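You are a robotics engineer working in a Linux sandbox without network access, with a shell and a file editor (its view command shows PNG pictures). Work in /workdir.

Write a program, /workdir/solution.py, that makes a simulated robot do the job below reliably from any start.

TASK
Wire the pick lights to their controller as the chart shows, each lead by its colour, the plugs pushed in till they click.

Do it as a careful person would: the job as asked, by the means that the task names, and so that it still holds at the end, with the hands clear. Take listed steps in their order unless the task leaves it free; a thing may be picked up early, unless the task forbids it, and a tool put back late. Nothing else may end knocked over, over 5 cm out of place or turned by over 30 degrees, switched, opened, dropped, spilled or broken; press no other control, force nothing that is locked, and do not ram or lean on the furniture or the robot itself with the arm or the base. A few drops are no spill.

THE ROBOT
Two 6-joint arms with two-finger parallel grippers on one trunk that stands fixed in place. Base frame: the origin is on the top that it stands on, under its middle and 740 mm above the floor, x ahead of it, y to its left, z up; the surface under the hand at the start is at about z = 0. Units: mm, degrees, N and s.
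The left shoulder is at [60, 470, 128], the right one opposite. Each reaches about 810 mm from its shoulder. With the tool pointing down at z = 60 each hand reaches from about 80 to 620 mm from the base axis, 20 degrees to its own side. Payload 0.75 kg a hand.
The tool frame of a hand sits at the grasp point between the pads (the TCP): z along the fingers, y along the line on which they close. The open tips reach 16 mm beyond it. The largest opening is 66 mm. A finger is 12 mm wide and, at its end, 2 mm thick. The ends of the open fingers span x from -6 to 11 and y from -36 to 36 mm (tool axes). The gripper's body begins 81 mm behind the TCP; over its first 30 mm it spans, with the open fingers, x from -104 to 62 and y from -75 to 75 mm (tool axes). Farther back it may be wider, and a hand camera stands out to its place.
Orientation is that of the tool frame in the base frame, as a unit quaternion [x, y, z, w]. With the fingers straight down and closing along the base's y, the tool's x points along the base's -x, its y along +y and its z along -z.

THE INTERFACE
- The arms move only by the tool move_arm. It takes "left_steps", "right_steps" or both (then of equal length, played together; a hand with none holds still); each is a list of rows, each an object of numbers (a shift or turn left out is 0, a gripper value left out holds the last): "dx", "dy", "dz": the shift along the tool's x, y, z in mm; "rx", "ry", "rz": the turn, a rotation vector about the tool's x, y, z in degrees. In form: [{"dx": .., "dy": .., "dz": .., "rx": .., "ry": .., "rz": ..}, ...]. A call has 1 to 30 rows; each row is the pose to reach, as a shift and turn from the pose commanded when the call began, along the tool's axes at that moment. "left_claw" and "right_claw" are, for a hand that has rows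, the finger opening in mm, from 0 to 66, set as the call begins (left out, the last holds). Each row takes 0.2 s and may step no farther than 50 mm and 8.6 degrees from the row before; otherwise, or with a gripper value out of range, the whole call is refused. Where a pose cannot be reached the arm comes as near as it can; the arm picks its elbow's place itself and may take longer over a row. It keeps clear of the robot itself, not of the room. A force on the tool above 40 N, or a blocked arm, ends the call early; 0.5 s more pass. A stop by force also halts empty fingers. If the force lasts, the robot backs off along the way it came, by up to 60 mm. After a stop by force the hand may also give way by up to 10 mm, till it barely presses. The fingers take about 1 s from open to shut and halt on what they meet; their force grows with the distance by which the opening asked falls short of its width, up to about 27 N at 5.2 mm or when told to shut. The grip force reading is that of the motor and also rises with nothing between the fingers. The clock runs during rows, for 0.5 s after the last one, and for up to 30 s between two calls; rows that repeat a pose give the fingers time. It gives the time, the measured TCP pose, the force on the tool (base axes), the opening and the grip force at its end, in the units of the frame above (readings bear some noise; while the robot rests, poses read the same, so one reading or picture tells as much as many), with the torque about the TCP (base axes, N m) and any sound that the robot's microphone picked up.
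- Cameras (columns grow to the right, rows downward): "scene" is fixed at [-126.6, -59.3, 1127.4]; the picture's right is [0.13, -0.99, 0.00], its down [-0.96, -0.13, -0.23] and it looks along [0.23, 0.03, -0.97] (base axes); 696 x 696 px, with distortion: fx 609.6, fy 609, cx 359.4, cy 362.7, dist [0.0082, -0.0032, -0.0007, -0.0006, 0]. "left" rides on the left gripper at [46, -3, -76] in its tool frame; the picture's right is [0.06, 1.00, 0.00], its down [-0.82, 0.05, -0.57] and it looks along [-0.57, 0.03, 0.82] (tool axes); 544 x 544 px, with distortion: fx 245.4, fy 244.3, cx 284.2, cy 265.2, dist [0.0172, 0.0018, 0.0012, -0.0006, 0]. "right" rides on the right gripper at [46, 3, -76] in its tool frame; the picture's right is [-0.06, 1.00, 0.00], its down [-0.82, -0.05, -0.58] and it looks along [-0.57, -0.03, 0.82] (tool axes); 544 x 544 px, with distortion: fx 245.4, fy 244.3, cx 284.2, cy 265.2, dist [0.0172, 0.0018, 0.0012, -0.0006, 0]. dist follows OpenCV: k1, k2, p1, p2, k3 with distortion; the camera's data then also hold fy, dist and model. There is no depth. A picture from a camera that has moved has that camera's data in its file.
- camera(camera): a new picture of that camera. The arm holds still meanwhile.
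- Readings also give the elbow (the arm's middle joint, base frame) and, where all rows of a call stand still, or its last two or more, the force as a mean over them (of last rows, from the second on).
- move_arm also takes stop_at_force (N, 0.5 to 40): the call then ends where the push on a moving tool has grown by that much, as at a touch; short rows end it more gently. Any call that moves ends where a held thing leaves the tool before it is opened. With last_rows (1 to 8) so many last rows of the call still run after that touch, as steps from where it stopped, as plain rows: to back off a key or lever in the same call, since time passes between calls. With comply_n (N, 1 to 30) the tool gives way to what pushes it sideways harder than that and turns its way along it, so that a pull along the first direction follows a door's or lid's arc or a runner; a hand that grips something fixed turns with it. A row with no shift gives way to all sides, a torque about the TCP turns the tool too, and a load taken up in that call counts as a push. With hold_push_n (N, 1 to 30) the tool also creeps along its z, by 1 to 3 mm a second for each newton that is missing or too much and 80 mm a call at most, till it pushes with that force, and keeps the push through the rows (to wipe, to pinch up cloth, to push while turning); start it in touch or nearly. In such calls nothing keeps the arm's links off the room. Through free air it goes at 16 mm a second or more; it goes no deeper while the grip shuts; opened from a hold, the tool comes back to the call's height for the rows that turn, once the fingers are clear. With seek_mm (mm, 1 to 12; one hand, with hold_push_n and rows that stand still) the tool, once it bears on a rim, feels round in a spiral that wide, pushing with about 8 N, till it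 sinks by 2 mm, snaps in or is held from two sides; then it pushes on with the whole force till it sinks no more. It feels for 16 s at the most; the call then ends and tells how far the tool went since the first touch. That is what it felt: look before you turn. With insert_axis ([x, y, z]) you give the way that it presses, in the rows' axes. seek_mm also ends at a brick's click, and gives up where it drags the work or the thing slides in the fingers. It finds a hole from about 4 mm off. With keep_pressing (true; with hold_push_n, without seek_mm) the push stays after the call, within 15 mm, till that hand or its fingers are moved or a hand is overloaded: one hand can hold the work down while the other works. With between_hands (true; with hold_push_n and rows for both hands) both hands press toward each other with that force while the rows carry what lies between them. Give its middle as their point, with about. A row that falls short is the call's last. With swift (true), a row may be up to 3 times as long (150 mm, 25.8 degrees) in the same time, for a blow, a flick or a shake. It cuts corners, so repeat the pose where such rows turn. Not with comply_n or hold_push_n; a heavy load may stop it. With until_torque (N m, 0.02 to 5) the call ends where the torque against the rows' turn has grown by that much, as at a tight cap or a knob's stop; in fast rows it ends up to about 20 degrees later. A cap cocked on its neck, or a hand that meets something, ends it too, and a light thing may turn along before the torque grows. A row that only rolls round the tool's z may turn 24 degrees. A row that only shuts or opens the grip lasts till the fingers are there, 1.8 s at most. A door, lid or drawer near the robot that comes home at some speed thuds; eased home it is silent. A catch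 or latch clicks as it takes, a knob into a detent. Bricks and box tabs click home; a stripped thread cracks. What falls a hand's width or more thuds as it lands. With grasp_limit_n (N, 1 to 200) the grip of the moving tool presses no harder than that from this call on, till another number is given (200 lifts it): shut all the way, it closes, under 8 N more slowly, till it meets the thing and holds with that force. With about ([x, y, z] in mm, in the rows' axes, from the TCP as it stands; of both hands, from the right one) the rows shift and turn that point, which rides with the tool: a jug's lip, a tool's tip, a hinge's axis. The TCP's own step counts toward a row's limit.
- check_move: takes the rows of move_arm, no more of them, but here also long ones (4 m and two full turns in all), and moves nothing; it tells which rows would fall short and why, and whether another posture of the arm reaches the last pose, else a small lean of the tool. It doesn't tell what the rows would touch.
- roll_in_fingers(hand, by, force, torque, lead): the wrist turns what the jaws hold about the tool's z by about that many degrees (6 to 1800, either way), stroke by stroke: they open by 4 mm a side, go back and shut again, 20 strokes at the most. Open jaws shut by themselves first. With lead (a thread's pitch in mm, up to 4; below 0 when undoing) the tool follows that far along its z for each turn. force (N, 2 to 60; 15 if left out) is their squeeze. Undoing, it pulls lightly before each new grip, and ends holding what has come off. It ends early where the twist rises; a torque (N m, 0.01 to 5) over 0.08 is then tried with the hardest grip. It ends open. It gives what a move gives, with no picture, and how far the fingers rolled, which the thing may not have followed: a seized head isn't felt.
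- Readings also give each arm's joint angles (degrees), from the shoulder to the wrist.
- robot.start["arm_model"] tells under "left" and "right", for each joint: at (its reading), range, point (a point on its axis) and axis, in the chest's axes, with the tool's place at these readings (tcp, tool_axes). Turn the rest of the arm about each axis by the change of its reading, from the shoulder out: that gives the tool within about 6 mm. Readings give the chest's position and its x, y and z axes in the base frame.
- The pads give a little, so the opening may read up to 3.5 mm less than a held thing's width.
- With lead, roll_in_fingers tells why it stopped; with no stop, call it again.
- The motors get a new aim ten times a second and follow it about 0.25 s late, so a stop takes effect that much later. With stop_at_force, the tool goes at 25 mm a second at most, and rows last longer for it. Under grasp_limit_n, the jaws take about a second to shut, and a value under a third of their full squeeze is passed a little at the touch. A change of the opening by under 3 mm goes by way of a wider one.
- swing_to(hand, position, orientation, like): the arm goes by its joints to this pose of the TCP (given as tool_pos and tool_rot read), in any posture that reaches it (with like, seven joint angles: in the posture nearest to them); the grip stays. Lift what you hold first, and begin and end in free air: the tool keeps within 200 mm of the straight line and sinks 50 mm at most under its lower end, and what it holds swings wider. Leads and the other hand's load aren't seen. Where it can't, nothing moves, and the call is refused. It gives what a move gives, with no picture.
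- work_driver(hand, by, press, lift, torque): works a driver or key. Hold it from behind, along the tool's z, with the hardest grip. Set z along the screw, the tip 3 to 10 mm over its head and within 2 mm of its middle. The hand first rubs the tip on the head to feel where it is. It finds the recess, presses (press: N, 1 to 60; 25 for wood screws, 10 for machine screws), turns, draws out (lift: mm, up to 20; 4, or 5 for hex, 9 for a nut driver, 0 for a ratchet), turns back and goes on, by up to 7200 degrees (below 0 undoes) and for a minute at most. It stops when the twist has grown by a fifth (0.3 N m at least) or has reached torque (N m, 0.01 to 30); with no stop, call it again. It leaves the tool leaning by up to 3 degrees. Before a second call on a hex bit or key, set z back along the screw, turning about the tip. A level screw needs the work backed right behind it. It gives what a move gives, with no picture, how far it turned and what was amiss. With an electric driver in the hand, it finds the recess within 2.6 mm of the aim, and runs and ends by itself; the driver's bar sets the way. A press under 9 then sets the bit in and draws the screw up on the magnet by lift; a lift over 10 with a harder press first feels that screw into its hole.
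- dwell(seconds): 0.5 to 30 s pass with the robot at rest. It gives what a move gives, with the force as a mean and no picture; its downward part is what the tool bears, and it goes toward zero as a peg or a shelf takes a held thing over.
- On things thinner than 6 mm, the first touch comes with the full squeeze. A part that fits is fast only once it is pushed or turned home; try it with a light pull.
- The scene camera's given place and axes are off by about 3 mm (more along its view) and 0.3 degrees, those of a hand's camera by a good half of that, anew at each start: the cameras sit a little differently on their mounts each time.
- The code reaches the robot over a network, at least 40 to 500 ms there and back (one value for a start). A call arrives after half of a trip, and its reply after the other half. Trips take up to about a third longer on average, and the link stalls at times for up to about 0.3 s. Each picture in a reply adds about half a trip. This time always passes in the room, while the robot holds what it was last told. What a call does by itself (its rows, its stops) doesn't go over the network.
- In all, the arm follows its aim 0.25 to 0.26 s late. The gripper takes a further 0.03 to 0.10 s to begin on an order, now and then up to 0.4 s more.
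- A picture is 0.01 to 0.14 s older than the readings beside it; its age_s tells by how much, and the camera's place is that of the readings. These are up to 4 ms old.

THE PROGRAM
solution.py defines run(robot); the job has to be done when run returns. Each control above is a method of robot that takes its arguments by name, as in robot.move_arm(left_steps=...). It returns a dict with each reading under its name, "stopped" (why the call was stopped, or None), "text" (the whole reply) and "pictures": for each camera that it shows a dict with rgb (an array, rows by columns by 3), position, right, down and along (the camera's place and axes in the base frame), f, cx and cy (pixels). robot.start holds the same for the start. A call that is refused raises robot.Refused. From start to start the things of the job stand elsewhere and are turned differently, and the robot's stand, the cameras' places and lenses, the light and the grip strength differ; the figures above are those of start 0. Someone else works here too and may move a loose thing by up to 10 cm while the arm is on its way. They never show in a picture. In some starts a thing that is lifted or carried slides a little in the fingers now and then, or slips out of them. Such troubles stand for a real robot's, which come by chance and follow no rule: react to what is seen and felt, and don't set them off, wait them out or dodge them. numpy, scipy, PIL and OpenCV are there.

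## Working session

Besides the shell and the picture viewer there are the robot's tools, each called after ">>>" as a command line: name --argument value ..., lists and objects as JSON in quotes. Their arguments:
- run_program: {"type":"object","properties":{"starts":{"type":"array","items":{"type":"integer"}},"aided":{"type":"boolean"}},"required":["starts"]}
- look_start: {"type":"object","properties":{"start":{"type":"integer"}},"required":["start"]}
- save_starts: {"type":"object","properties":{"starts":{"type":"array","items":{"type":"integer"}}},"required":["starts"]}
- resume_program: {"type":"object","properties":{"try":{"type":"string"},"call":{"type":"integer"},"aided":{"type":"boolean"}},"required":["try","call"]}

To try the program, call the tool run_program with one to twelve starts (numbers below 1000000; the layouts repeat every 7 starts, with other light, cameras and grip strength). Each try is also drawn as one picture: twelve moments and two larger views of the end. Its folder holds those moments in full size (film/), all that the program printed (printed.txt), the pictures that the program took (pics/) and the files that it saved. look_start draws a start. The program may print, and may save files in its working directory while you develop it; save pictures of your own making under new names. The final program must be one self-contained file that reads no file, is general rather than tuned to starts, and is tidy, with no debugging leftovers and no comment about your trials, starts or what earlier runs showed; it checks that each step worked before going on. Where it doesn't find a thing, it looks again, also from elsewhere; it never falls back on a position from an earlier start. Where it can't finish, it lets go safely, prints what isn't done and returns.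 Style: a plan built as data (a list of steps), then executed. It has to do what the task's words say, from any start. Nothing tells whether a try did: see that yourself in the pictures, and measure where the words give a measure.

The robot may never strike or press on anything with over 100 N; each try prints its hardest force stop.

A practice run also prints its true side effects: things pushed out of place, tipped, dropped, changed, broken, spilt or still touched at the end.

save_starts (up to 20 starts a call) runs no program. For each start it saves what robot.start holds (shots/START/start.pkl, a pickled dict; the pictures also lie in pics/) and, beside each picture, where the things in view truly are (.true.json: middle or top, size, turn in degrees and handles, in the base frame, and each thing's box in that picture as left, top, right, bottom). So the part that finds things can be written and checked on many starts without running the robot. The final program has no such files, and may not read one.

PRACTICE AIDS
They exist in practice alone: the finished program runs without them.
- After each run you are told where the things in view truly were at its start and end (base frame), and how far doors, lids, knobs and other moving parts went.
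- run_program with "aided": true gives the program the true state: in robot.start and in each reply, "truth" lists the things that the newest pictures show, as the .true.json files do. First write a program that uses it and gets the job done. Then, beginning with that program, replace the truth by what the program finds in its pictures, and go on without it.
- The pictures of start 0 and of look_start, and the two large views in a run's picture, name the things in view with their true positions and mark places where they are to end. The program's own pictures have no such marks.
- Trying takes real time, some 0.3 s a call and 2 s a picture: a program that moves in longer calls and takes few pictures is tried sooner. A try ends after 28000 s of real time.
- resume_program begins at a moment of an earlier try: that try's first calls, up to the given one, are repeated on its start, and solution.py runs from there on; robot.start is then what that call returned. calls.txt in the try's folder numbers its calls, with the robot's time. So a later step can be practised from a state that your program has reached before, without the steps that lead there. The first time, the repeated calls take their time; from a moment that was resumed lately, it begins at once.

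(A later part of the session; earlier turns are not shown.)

View /workdir/v/z6.png

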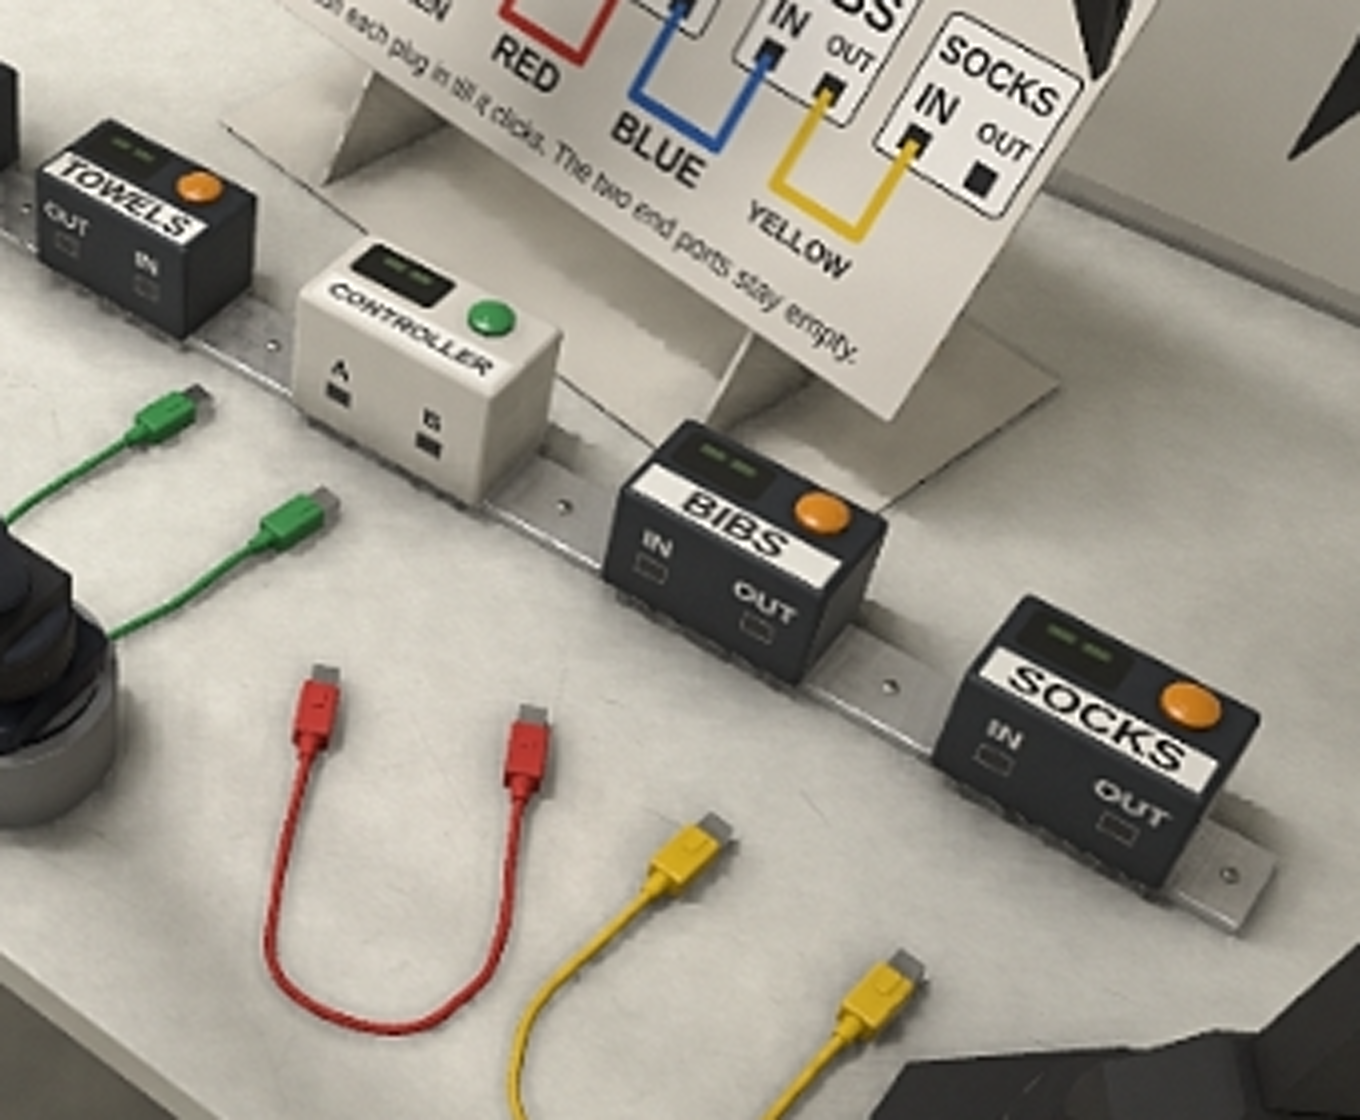

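```bash
cd /workdir; cat > mont.py <<'E'
import pickle, numpy as np, cv2
from PIL import Image
def ld(i): return pickle.load(open(f'shots/{i}/start.pkl','rb'))
for name,ids in (('c',[8,9,10,11,12,13]),('d',[14,15,16,17,18,19])):
    ims=[]
    for i in ids:
        im=ld(i)['pictures']['scene']['rgb'].copy()
        cv2.putText(im,str(i),(10,30),0,1,(255,255,0),2)
        ims.append(im)
    Image.fromarray(np.vstack([np.hstack(ims[:3]),np.hstack(ims[3:])])).save(f'v/m_{name}.png')
E
python3 mont.py
```

```text
(no output)
```

View /workdir/v/m_c.png

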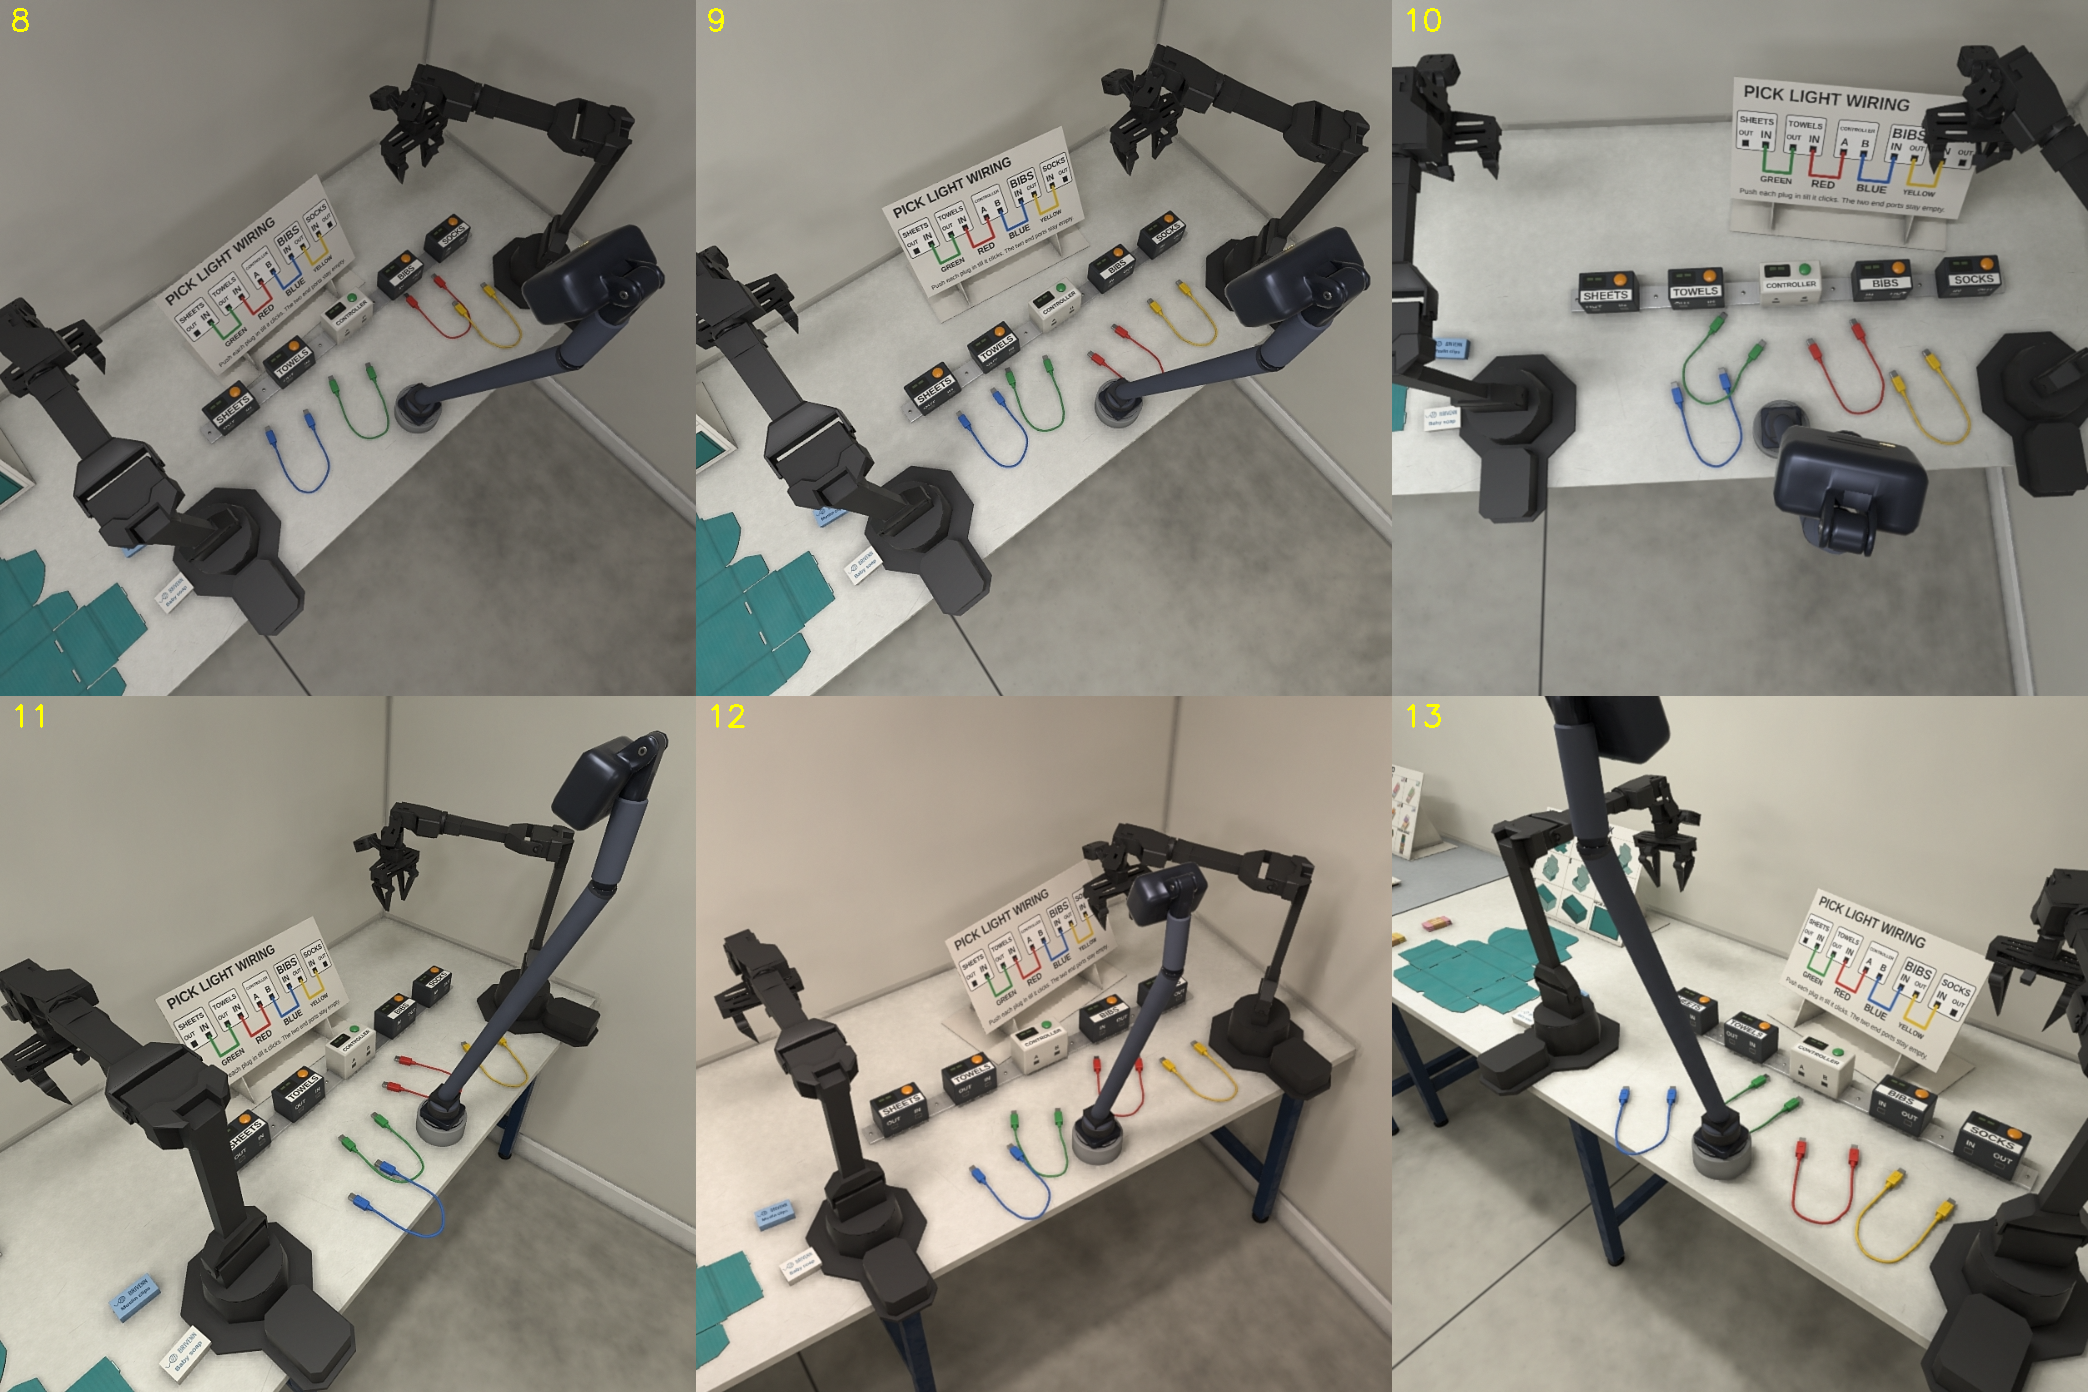

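View /workdir/v/m_d.png

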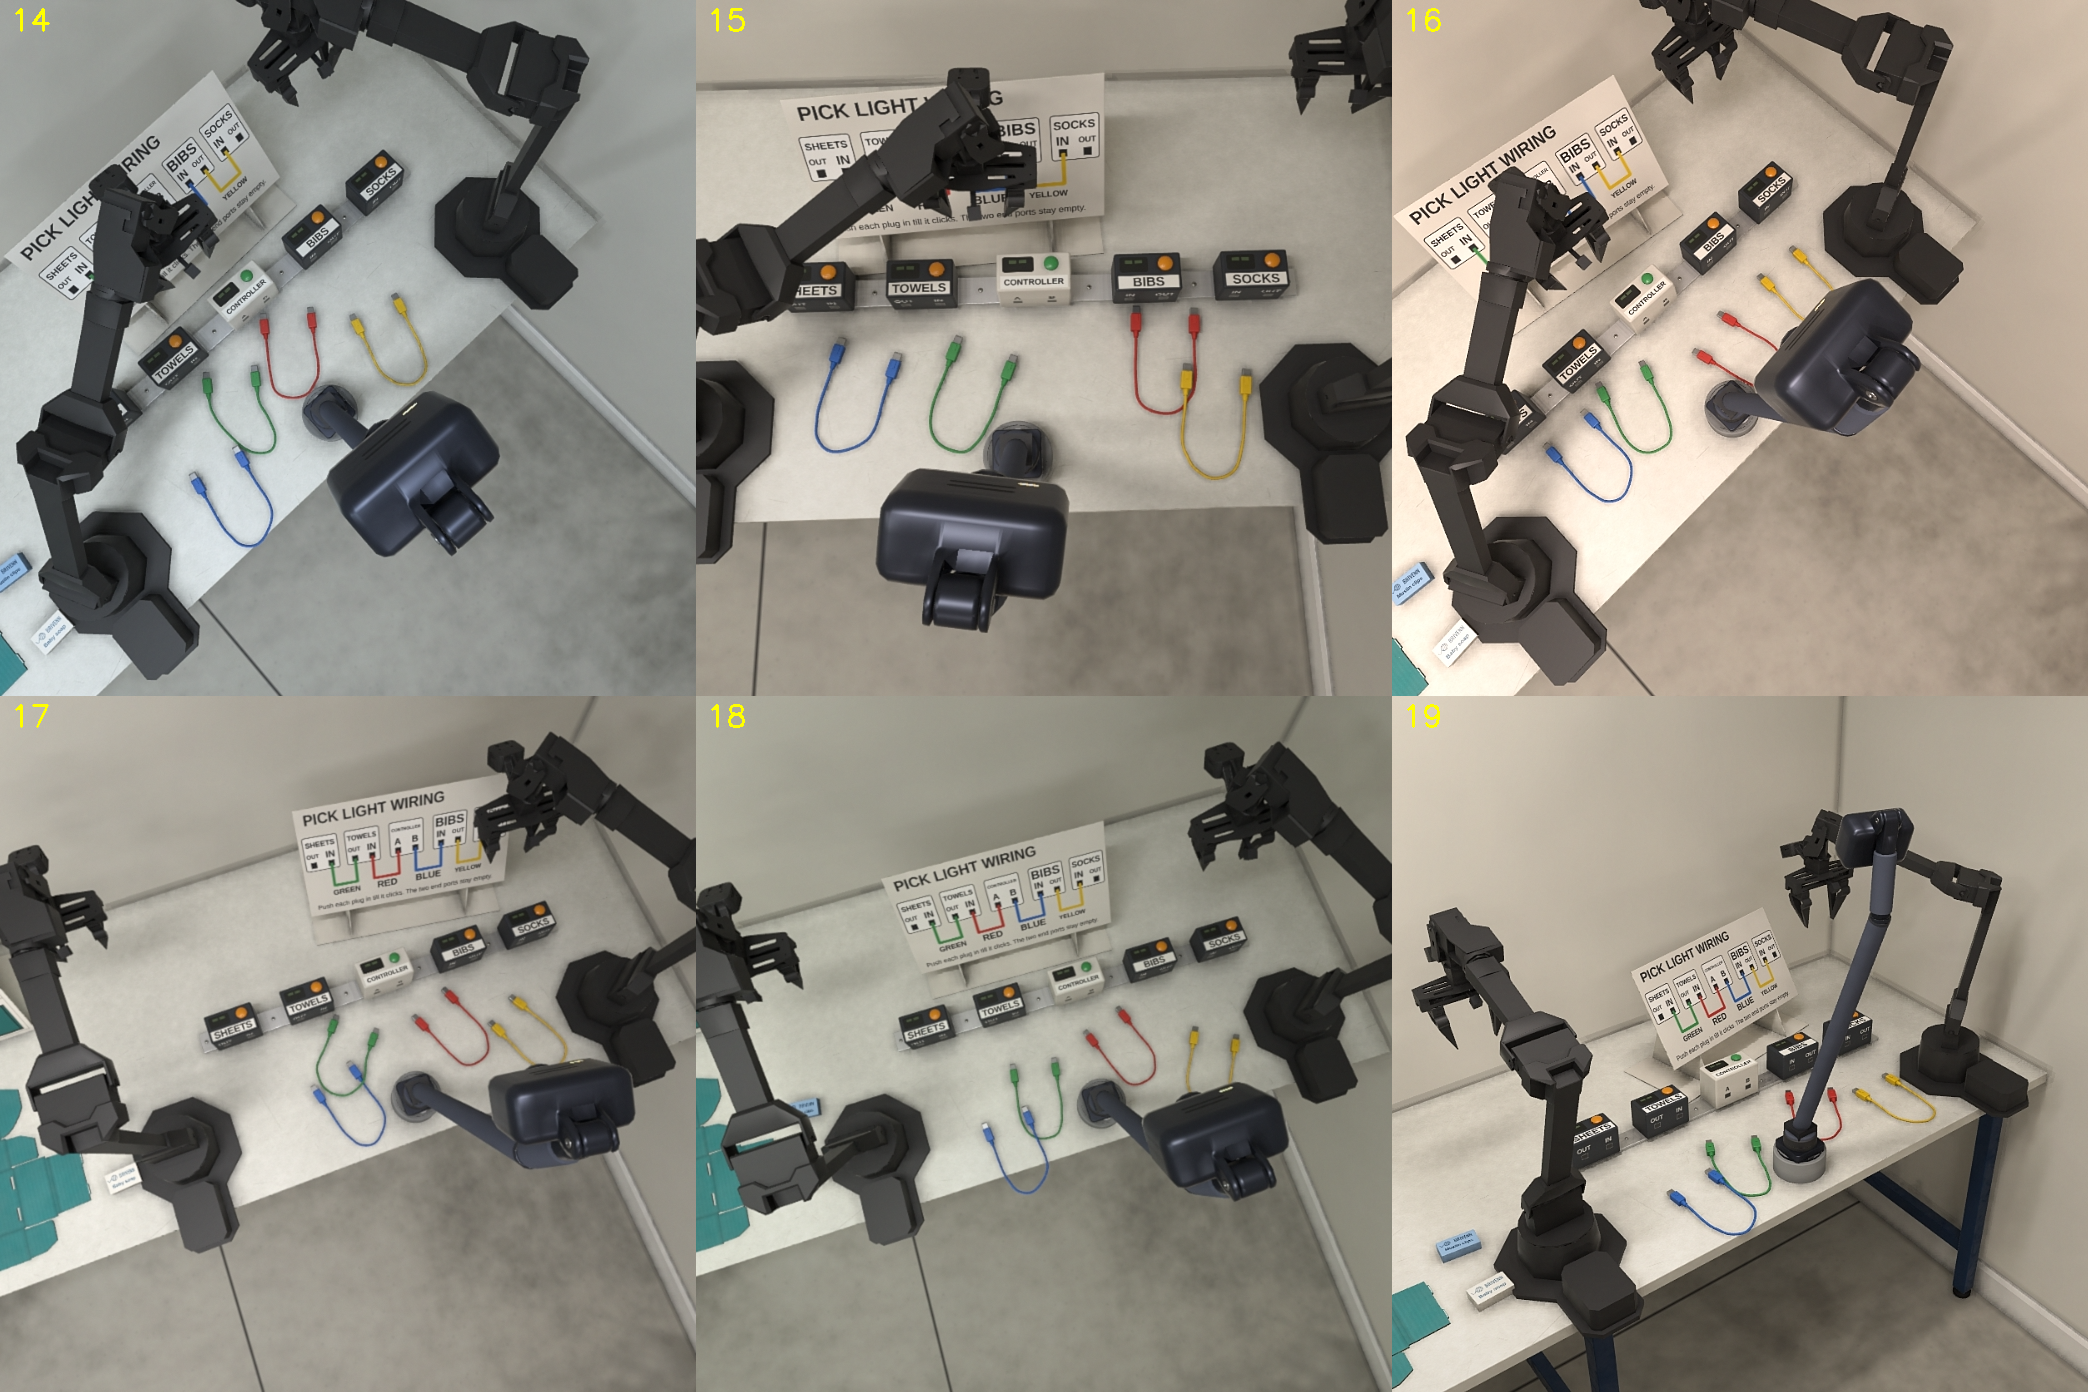

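```bash
cd /workdir; cat > util.py <<'E'
import pickle, json, numpy as np, cv2
from PIL import Image
def ld(i): return pickle.load(open(f'/workdir/shots/{i}/start.pkl','rb'))
def proj(p,X):
    X=np.asarray(X,float); d=X-np.asarray(p['position'])
    z=d@np.asarray(p['along']); x=d@np.asarray(p['right'])/z; y=d@np.asarray(p['down'])/z
    k1,k2,p1,p2,k3=p['dist']; r2=x*x+y*y; s=1+k1*r2+k2*r2*r2+k3*r2**3
    xd=x*s+2*p1*x*y+p2*(r2+2*x*x); yd=y*s+p1*(r2+2*y*y)+2*p2*x*y
    return np.stack([p['f']*xd+p['cx'],p['fy']*yd+p['cy']],-1)
def ray(p,uv):
    K=np.array([[p['f'],0,p['cx']],[0,p['fy'],p['cy']],[0,0,1]])
    n=cv2.undistortPoints(np.array(uv,float).reshape(-1,1,2),K,np.array(p['dist'],float)).reshape(-1,2)
    return n[:,:1]*np.array(p['right'])+n[:,1:]*np.array(p['down'])+np.array(p['along'])
def top(p,z,x0=-100,x1=400,y0=-450,y1=450,s=1.0):
    xs=np.arange(x1,x0,-1/s); ys=np.arange(y1,y0,-1/s)
    X=np.stack(list(np.meshgrid(xs,ys,indexing='ij'))+[np.full((len(xs),len(ys)),z)],-1)
    uv=proj(p,X).astype(np.float32)
    return cv2.remap(p['rgb'],uv[...,0],uv[...,1],cv2.INTER_CUBIC)
def save(n,im): Image.fromarray(im).save(f'/workdir/v/{n}.png')
E
python3 -c "
from util import *
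ims=[]
for i in [0,1,9,10,18,5,6,7,15,16]:
    im=top(ld(i)['pictures']['scene'],60,150,400).copy()
    for x in range(150,401,50): cv2.line(im,(0,400-x),(900,400-x),(0,255,255),1)
    for y in range(-400,401,100): cv2.line(im,(450-y,0),(450-y,250),(0,255,255),1)
    cv2.putText(im,str(i),(10,30),0,1,(255,255,0),2); ims.append(im)
save('t',np.hstack([np.vstack(ims[:5]),np.vstack(ims[5:])]))
"
```

```text
(no output)
```

View /workdir/v/t.png

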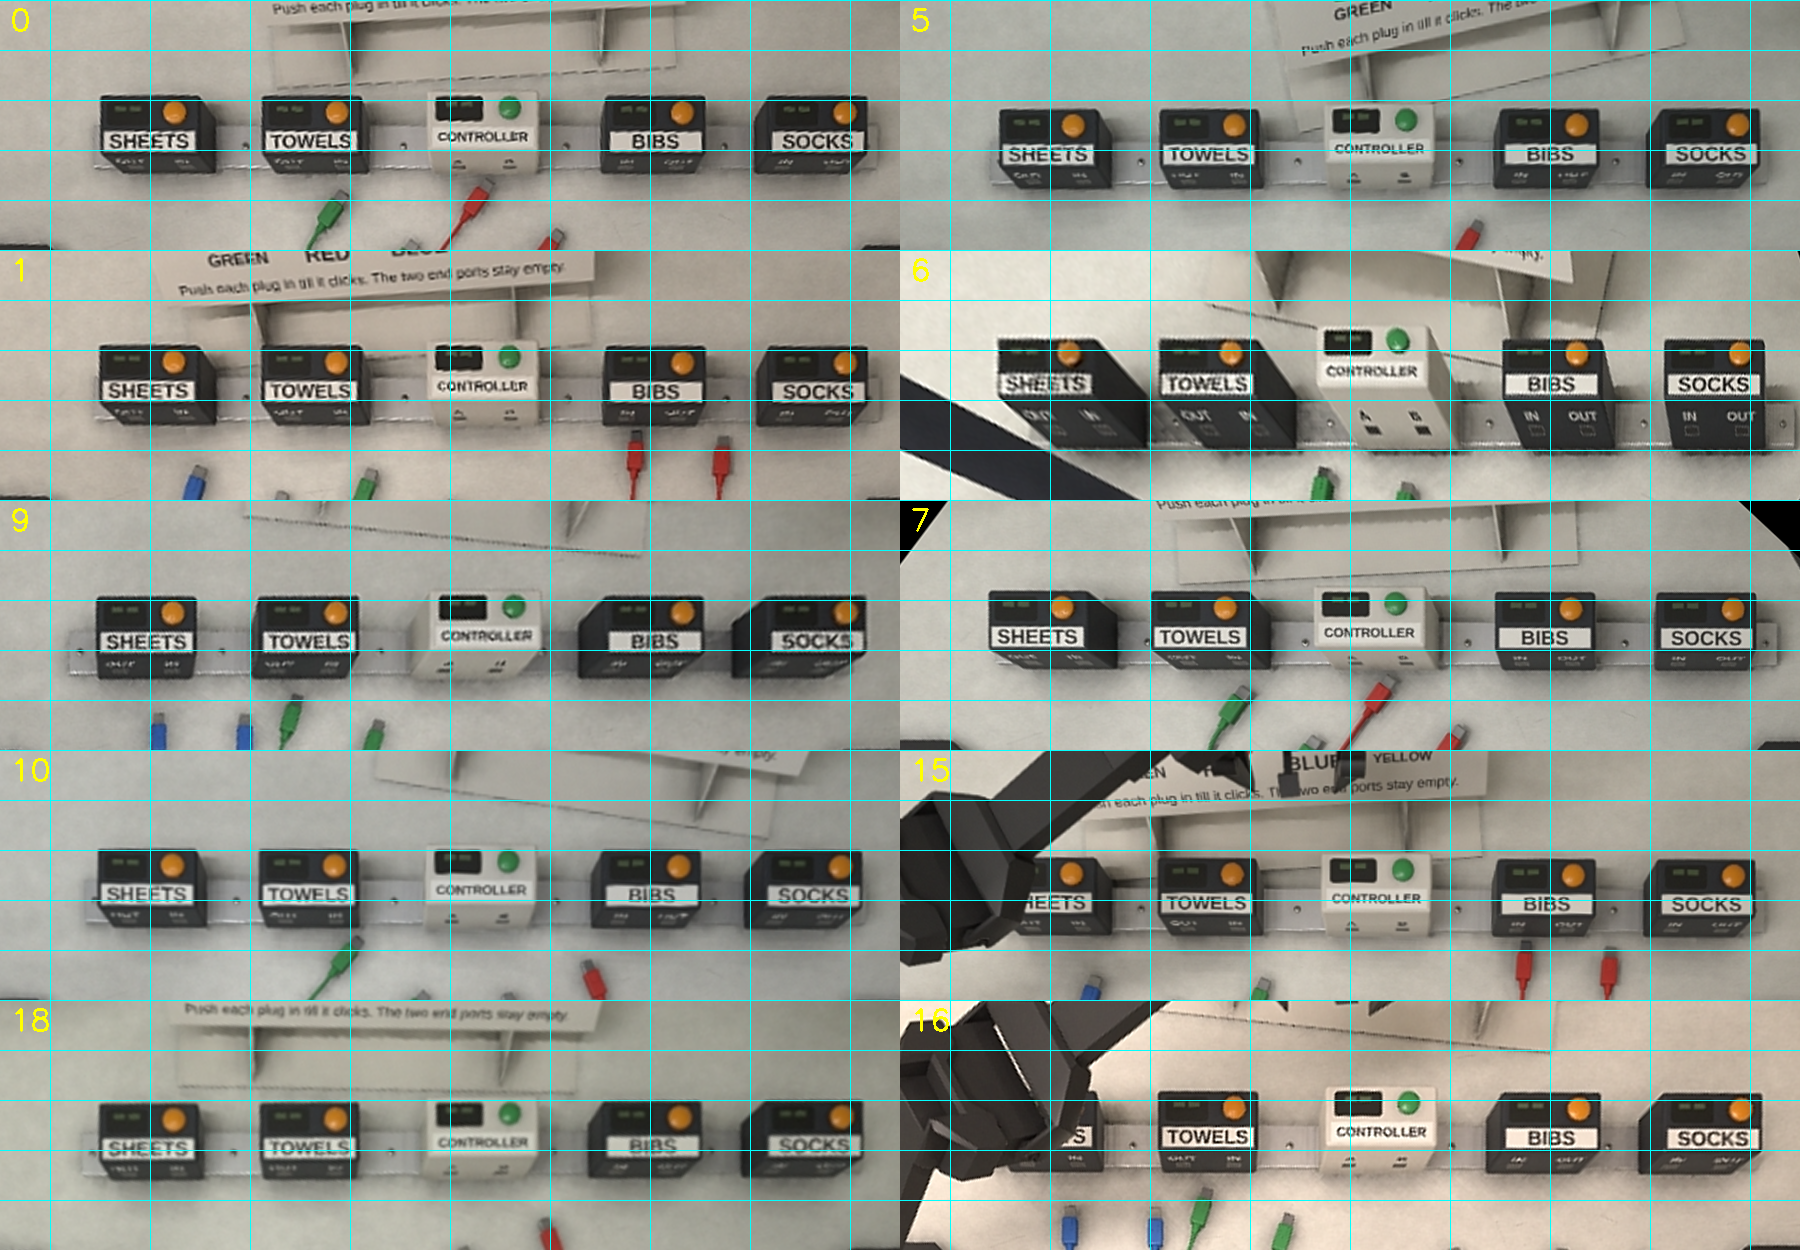

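```bash
cd /workdir; cat > solution.py <<'E'
import numpy as np, pickle, time
from scipy.spatial.transform import Rotation as Rot

def down(yaw=0.0, pitch=0.0):
    return (Rot.from_euler('z', yaw, degrees=True)*Rot.from_euler('y', 180-pitch, degrees=True)).as_matrix()

class Arm:
    def __init__(s, robot, name):
        s.r, s.n = robot, name
        s.last = robot.start
        s.k = 0
    def pose(s):
        return np.array(s.last[s.n+'_tool_pos']), Rot.from_quat(s.last[s.n+'_tool_rot']).as_matrix()
    def go(s, p, R, claw=None, step=30):
        p0, R0 = s.pose()
        d = R0.T@(np.array(p, float)-p0); w = Rot.from_matrix(R0.T@R).as_rotvec(degrees=True)
        n = int(max(1, np.ceil(np.linalg.norm(d)/step), np.ceil(np.linalg.norm(w)/8)))
        rows = [dict(zip(('dx','dy','dz','rx','ry','rz'), map(float, np.r_[d, w]*(i+1)/n))) for i in range(n)]
        kw = {s.n+'_steps': rows}
        if claw is not None: kw[s.n+'_claw'] = claw
        t=time.time()
        s.last = s.r.move_arm(**kw)
        p1, R1 = s.pose()
        print(s.n, 'to', p, 'err', np.round(p1-p, 1), np.round(Rot.from_matrix(R1@R.T).as_rotvec(degrees=True), 1), 'pics', list(s.last.get('pictures', {})), s.last['stopped'], 'real', round(time.time()-t, 1), 'F', s.last[s.n+'_wrist_force'])
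    def snap(s):
        t=time.time()
        r = s.r.camera(camera=s.n)
        print('camera real', time.time()-t, list(r.keys()) if s.k==0 else '')
        pickle.dump(r['pictures'][s.n], open(f'{s.n}_{s.k:02d}.pkl', 'wb')); s.k += 1

def run(robot):
    print([a for a in dir(robot) if not a.startswith('_')])
    L, R = Arm(robot, 'left'), Arm(robot, 'right')
    L.go([200, 300, 200], down())
    print(L.last['text']); print(L.last.keys())
    L.snap()
    for p in ([150, 300, 120], [190, 300, 60], [190, 140, 60], [150, 140, 120], [190, -30, 60], [200, 300, 200]):
        L.go(p, down()); L.snap()
    R.last = L.last
    for p in ([200, -300, 200], [150, -300, 120], [190, -360, 60], [190, -205, 60], [190, -30, 60], [150, -150, 150], [200, -300, 200]):
        R.go(p, down()); R.snap()
E
```

```text
(no output)
```

>>> run_program --starts '[0]'

```text
start 0: the program ran to its end; ended at 35 s after 28 calls; force stops 0; side effects: none; picture: runs/003_start0/film.png
truly, at the start (base frame, mm): red lead middle [108.0, -5.0, 3.0]; red plug middle [208.0, -21.0, 7.0], turned -125.0 degrees; red plug middle [156.0, -95.0, 7.0], turned -125.0 degrees; green lead middle [88.0, 129.0, 3.0]; green plug middle [196.0, 131.0, 7.0], turned -125.0 degrees; green plug middle [145.0, 57.0, 7.0], turned -125.0 degrees; blue lead middle [-29.0, 234.0, 3.0]; blue plug middle [69.0, 261.0, 7.0], turned -101.0 degrees; blue plug middle [51.0, 173.0, 7.0], turned -101.0 degrees; yellow lead middle [-12.0, -167.0, 3.0]; yellow plug middle [89.0, -150.0, 7.0], turned -106.0 degrees; yellow plug middle [63.0, -236.0, 7.0], turned -106.0 degrees; clip box middle [180.0, 600.0, 9.0], turned -95.0 degrees; wiring chart middle [434.0, -16.0, 131.0], turned -87.0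 degrees; soap box middle [50.0, 600.0, 9.0], turned -86.0 degrees
truly, at the end (base frame, mm): red lead middle [108.0, -5.0, 3.0]; red plug middle [208.0, -21.0, 7.0], turned -125.0 degrees; red plug middle [156.0, -95.0, 7.0], turned -125.0 degrees; green lead middle [88.0, 129.0, 3.0]; green plug middle [196.0, 131.0, 7.0], turned -125.0 degrees; green plug middle [145.0, 57.0, 7.0], turned -125.0 degrees; blue lead middle [-29.0, 234.0, 3.0]; blue plug middle [69.0, 261.0, 7.0], turned -101.0 degrees; blue plug middle [51.0, 173.0, 7.0], turned -101.0 degrees; yellow lead middle [-12.0, -167.0, 3.0]; yellow plug middle [89.0, -150.0, 7.0], turned -106.0 degrees; yellow plug middle [63.0, -236.0, 7.0], turned -106.0 degrees; clip box middle [180.0, 600.0, 9.0], turned -95.0 degrees; wiring chart middle [434.0, -16.0, 131.0], turned -87.0 degrees; soap box middle [50.0, 600.0, 9.0], turned -86.0 degrees
truly, parts that move: teal mailer right inner wall turns from 90 (shut) to 0 (open) degrees: 0 at the start, 0 to 0 on the way, 0 at the end
]
right_elbow: [62.4, -469.3, 433.2]
left joints allow a turn about the tool's z of: [220.0, -120.0]
chest position: [-0.1, -0.0, 127.9]
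chest axes: [[1.0, 0.0, 0.0], [0.0, 1.0, 0.0], [0.0, 0.0, 1.0]]
dict_keys(['stopped', 'text', 'time_s', 'left_tool_pos', 'left_tool_rot', 'left_wrist_force', 'left_moment', 'left_finger_gap', 'left_gripper_force', 'left_joint angles', 'left_elbow', 'right_tool_pos', 'right_tool_rot', 'right_wrist_force', 'right_moment', 'right_finger_gap', 'right_gripper_force', 'right_joint angles', 'right_elbow', "left joints allow a turn about the tool's z of", 'chest position', 'chest axes', 'pictures'])
camera real 1.496819019317627 ['stopped', 'text', 'taken', 'pictures']
left to [150, 300, 120] err [0.6 0.3 0.7] [ 0.5 -0.2  0.1] pics [] None real 1.5 F [1.9, -3.7, 1.0]
camera real 1.3428354263305664 
left to [190, 300, 60] err [ 1.6 -1.3  2.2] [-0.7 -0.6 -0.3] pics [] None real 1.1 F [0.3, -0.4, 2.8]
camera real 1.718203067779541 
left to [190, 140, 60] err [-1.1  3.1 -4.7] [ 0.3 -0.1  0. ] pics [] None real 1.7 F [-0.6, 3.9, -0.1]
camera real 1.3396964073181152 
left to [150, 140, 120] err [ 1.8  0.5 -7.7] [1.1 0.3 0.2] pics [] None real 1.1 F [0.5, -1.0, -2.0]
camera real 1.369391918182373 
left to [190, -30, 60] err [ 1.4 -1.9 10.2] [-0.8 -0.1  0.2] pics [] None real 1.6 F [-1.9, 7.9, -0.9]
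camera real 1.7257461547851562 
left to [200, 300, 200] err [-2.  -3.2 -1.2] [-0.8  0.1 -0.2] pics [] None real 1.7 F [1.9, -2.3, 1.7]
camera real 1.2524244785308838 
right to [200, -300, 200] err [ 1.3 -0.7  2.7] [ 0.1 -0.1  0.2] pics [] None real 1.9 F [1.9, 1.9, 1.5]
camera real 2.0534887313842773 ['stopped', 'text', 'taken', 'pictures']
right to [150, -300, 120] err [0.1 0.5 0.3] [-0.2  0.1 -0.3] pics [] None real 1.3 F [2.9, 3.2, 1.5]
camera real 1.4707491397857666 
right to [190, -360, 60] err [-0.2  2.2  1.8] [ 0.6 -0.6  0. ] pics [] None real 1.4 F [-0.5, 0.9, 2.6]
camera real 1.1642563343048096 
right to [190, -205, 60] err [ 0.1 -5.6 -6.4] [-0.5  0.2  0.3] pics [] None real 1.4 F [-1.2, -4.5, -0.7]
camera real 1.7885112762451172 
right to [190, -30, 60] err [ 0.6  0.9 -1. ] [-0.6  0.  -0.1] pics [] None real 1.5 F [-2.1, -6.2, -1.1]
camera real 1.2848014831542969 
right to [150, -150, 150] err [ 1.   5.7 -2. ] [-0.1 -0.1 -0.1] pics [] None real 1.7 F [1.6, 4.7, -0.1]
camera real 1.9915697574615479 
right to [200, -300, 200] err [-0.1 -2.9  1.4] [ 0.8 -0.1 -0.1] pics [] None real 1.3 F [3.4, 3.1, 1.7]
camera real 1.4233245849609375
```

```bash
cd /workdir; ls -t runs | head; ls -R runs/$(ls -t runs | head -1) | head -80
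```

```text
003_start0
002_start1
runs/003_start0:
calls.txt
film
film.png
left_00.pkl
left_01.pkl
left_02.pkl
left_03.pkl
left_04.pkl
left_05.pkl
left_06.pkl
pics
printed.txt
right_00.pkl
right_01.pkl
right_02.pkl
right_03.pkl
right_04.pkl
right_05.pkl
right_06.pkl
solution.py

runs/003_start0/film:
00_0s.png
01_7s.png
02_7s.png
03_14s.png
04_14s.png
05_20s.png
06_20s.png
07_27s.png
08_27s.png
09_32s.png
10_32s.png
11_35s.png

runs/003_start0/pics:
000_left.json
000_left.png
000_right.json
000_right.png
000_scene.json
000_scene.png
002_left.json
002_left.png
004_left.json
004_left.png
007_left.json
007_left.png
009_left.json
009_left.png
011_left.json
011_left.png
014_left.json
014_left.png
016_left.json
016_left.png
019_right.json
019_right.png
021_right.json
021_right.png
023_right.json
023_right.png
026_right.json
026_right.png
028_right.json
028_right.png
031_right.json
031_right.png
033_right.json
033_right.png
```

```bash
cd /workdir; head -c 2500 runs/003_start0/printed.txt; cat runs/003_start0/calls.txt | head; cat >> util.py <<'E'
import glob,os
def sheet(files,name,cols=4,s=1.0,rot=True):
    ims=[]
    for f in files:
        im=np.array(Image.open(f).convert('RGB'))
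        if rot and 'scene' not in f and 'film' not in f: im=im[::-1,::-1].copy()
        im=cv2.resize(im,(int(544*s),int(544*s)),interpolation=cv2.INTER_AREA if s<1 else cv2.INTER_CUBIC)
        cv2.putText(im,os.path.basename(f)[:-4],(5,20),0,0.6,(255,255,0),2); ims.append(im)
    while len(ims)%cols: ims.append(ims[0]*0)
    save(name,np.vstack([np.hstack(ims[i:i+cols]) for i in range(0,len(ims),cols)]))
E
python3 -c "
from util import *
f=sorted(glob.glob('runs/003_start0/pics/*.png'))[3:]
sheet(f[:12],'s',4,0.9)"
```

```text
['Refused', 'start']
left to [200, 300, 200] err [ 1.7 -0.2 -0.6] [0.5 0.  0.1] pics [] None real 1.9 F [1.6, -2.7, 2.6]
time_s: 2.5
left_tool_pos: [201.7, 299.8, 199.4]
left_tool_rot: [-0.001, 1.0, 0.004, 0.0]
left_wrist_force: [1.6, -2.7, 2.6]
left_moment: [0.1, 0.15, -0.04]
left_finger_gap: 65.9
left_gripper_force: 0.0
left_joint angles: [50.4, -25.7, 0.0, 120.5, -0.2, 85.6, 50.5]
left_elbow: [12.7, 528.4, 427.1]
right_tool_pos: [331.0, -341.7, 253.9]
right_tool_rot: [-0.002, 1.0, -0.003, -0.005]
right_wrist_force: [0.8, 0.6, 0.6]
right_moment: [-0.06, 0.17, 0.0]
right_finger_gap: 66.0
right_gripper_force: 0.1
right_joint angles: [25.3, -10.7, 0.0, 96.9, 0.0, 94.5, 25.1]
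right_elbow: [62.4, -469.3, 433.2]
left joints allow a turn about the tool's z of: [220.0, -120.0]
chest position: [-0.1, -0.0, 127.9]
chest axes: [[1.0, 0.0, 0.0], [0.0, 1.0, 0.0], [0.0, 0.0, 1.0]]
dict_keys(['stopped', 'text', 'time_s', 'left_tool_pos', 'left_tool_rot', 'left_wrist_force', 'left_moment', 'left_finger_gap', 'left_gripper_force', 'left_joint angles', 'left_elbow', 'right_tool_pos', 'right_tool_rot', 'right_wrist_force', 'right_moment', 'right_finger_gap', 'right_gripper_force', 'right_joint angles', 'right_elbow', "left joints allow a turn about the tool's z of", 'chest position', 'chest axes', 'pictures'])
camera real 1.496819019317627 ['stopped', 'text', 'taken', 'pictures']
left to [150, 300, 120] err [0.6 0.3 0.7] [ 0.5 -0.2  0.1] pics [] None real 1.5 F [1.9, -3.7, 1.0]
camera real 1.3428354263305664 
left to [190, 300, 60] err [ 1.6 -1.3  2.2] [-0.7 -0.6 -0.3] pics [] None real 1.1 F [0.3, -0.4, 2.8]
camera real 1.718203067779541 
left to [190, 140, 60] err [-1.1  3.1 -4.7] [ 0.3 -0.1  0. ] pics [] None real 1.7 F [-0.6, 3.9, -0.1]
camera real 1.3396964073181152 
left to [150, 140, 120] err [ 1.8  0.5 -7.7] [1.1 0.3 0.2] pics [] None real 1.1 F [0.5, -1.0, -2.0]
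camera real 1.369391918182373 
left to [190, -30, 60] err [ 1.4 -1.9 10.2] [-0.8 -0.1  0.2] pics [] None real 1.6 F [-1.9, 7.9, -0.9]
camera real 1.7257461547851562 
left to [200, 300, 200] err [-2.  -3.2 -1.2] [-0.8  0.1 -0.2] pics [] None real 1.7 F [1.9, -2.3, 1.7]
camera real 1.2524244785308838 
right to [200, -300, 200] err [ 1.3 -0.7  2.7] [ 0.1 -0.1  0.2] pics [] None real 1.9 F [1.9, 1.9, 1.5]
camera real 2.0534887313842773 ['stopped', 'text', 'taken', 'pictures']
right to [150, -300, 120] err [0.1 0.5 0.3] [-0.2  0.1 -0.3] pics [] None real 1.3 F [2.9, 3.2, 1.5]
camera real 1.4707491397857666 
rig1 2.5 s move_arm
2 2.8 s camera
3 4.6 s move_arm
4 4.9 s camera
5 6.5 s move_arm
6 6.8 s camera
7 9.0 s move_arm
8 9.3 s camera
9 10.9 s move_arm
10 11.2 s camera
```

View /workdir/v/s.png

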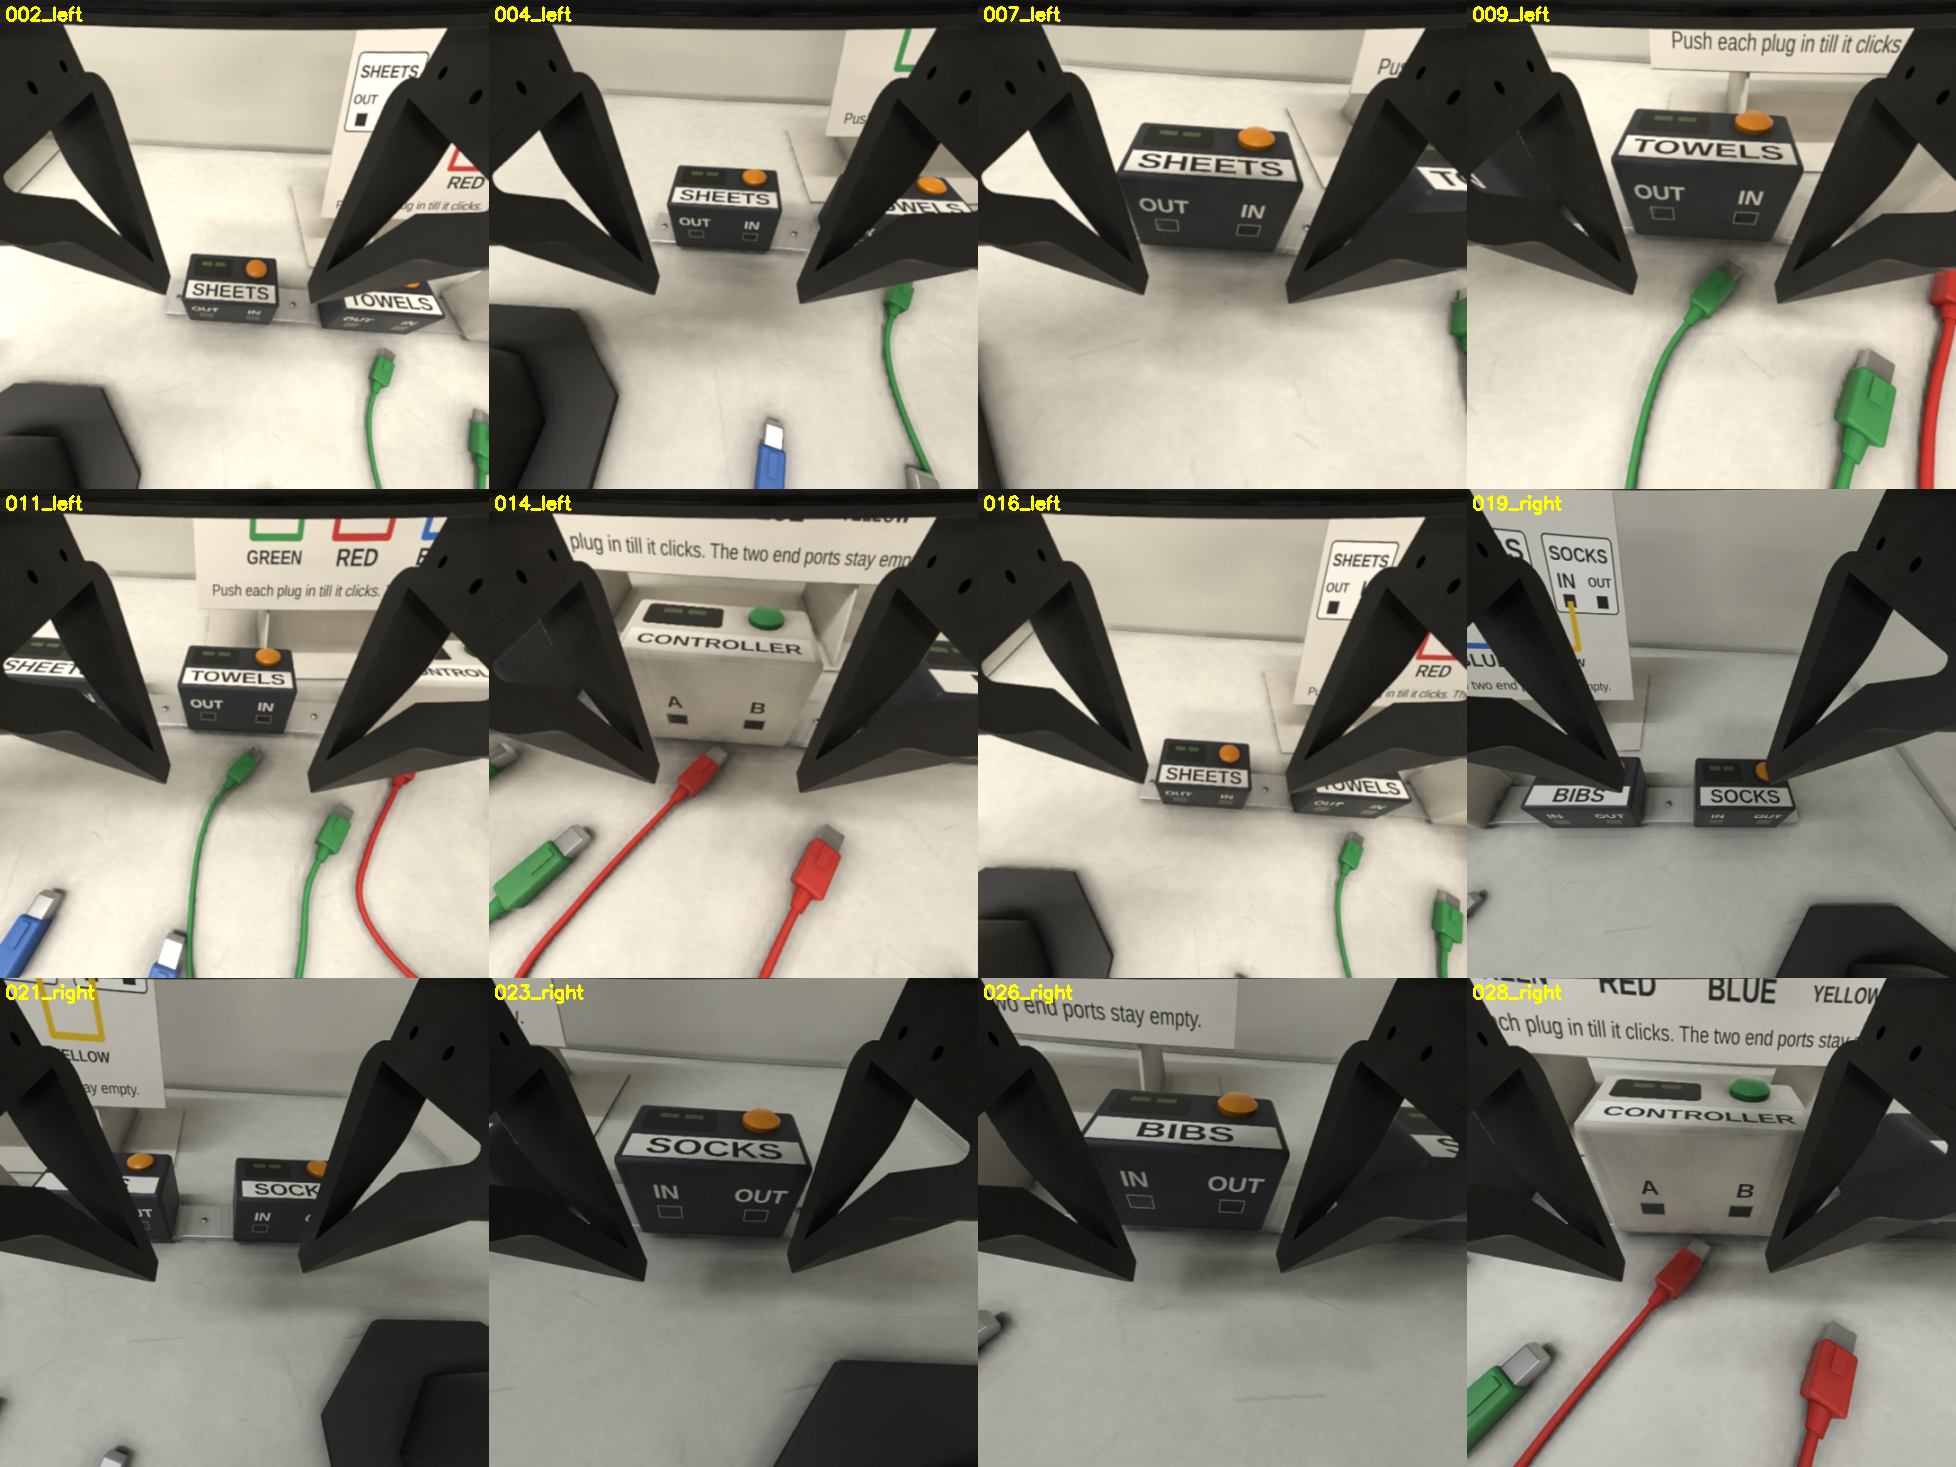

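```bash
cd /workdir; python3 -c "
from util import *
def im(n): return np.array(Image.open('runs/003_start0/pics/'+n+'.png').convert('RGB'))[::-1,::-1]
z=lambda a,s:cv2.resize(a,None,fx=s,fy=s,interpolation=cv2.INTER_CUBIC)
a=z(im('009_left')[110:290,150:390],4); b=z(im('028_right')[110:290,100:340],4)
c=z(im('009_left')[360:540,300:540],4); d=z(im('014_left')[320:500,0:240],4)
save('s',np.vstack([np.hstack([a,b]),np.hstack([c,d])]))"
```

```text
(no output)
```

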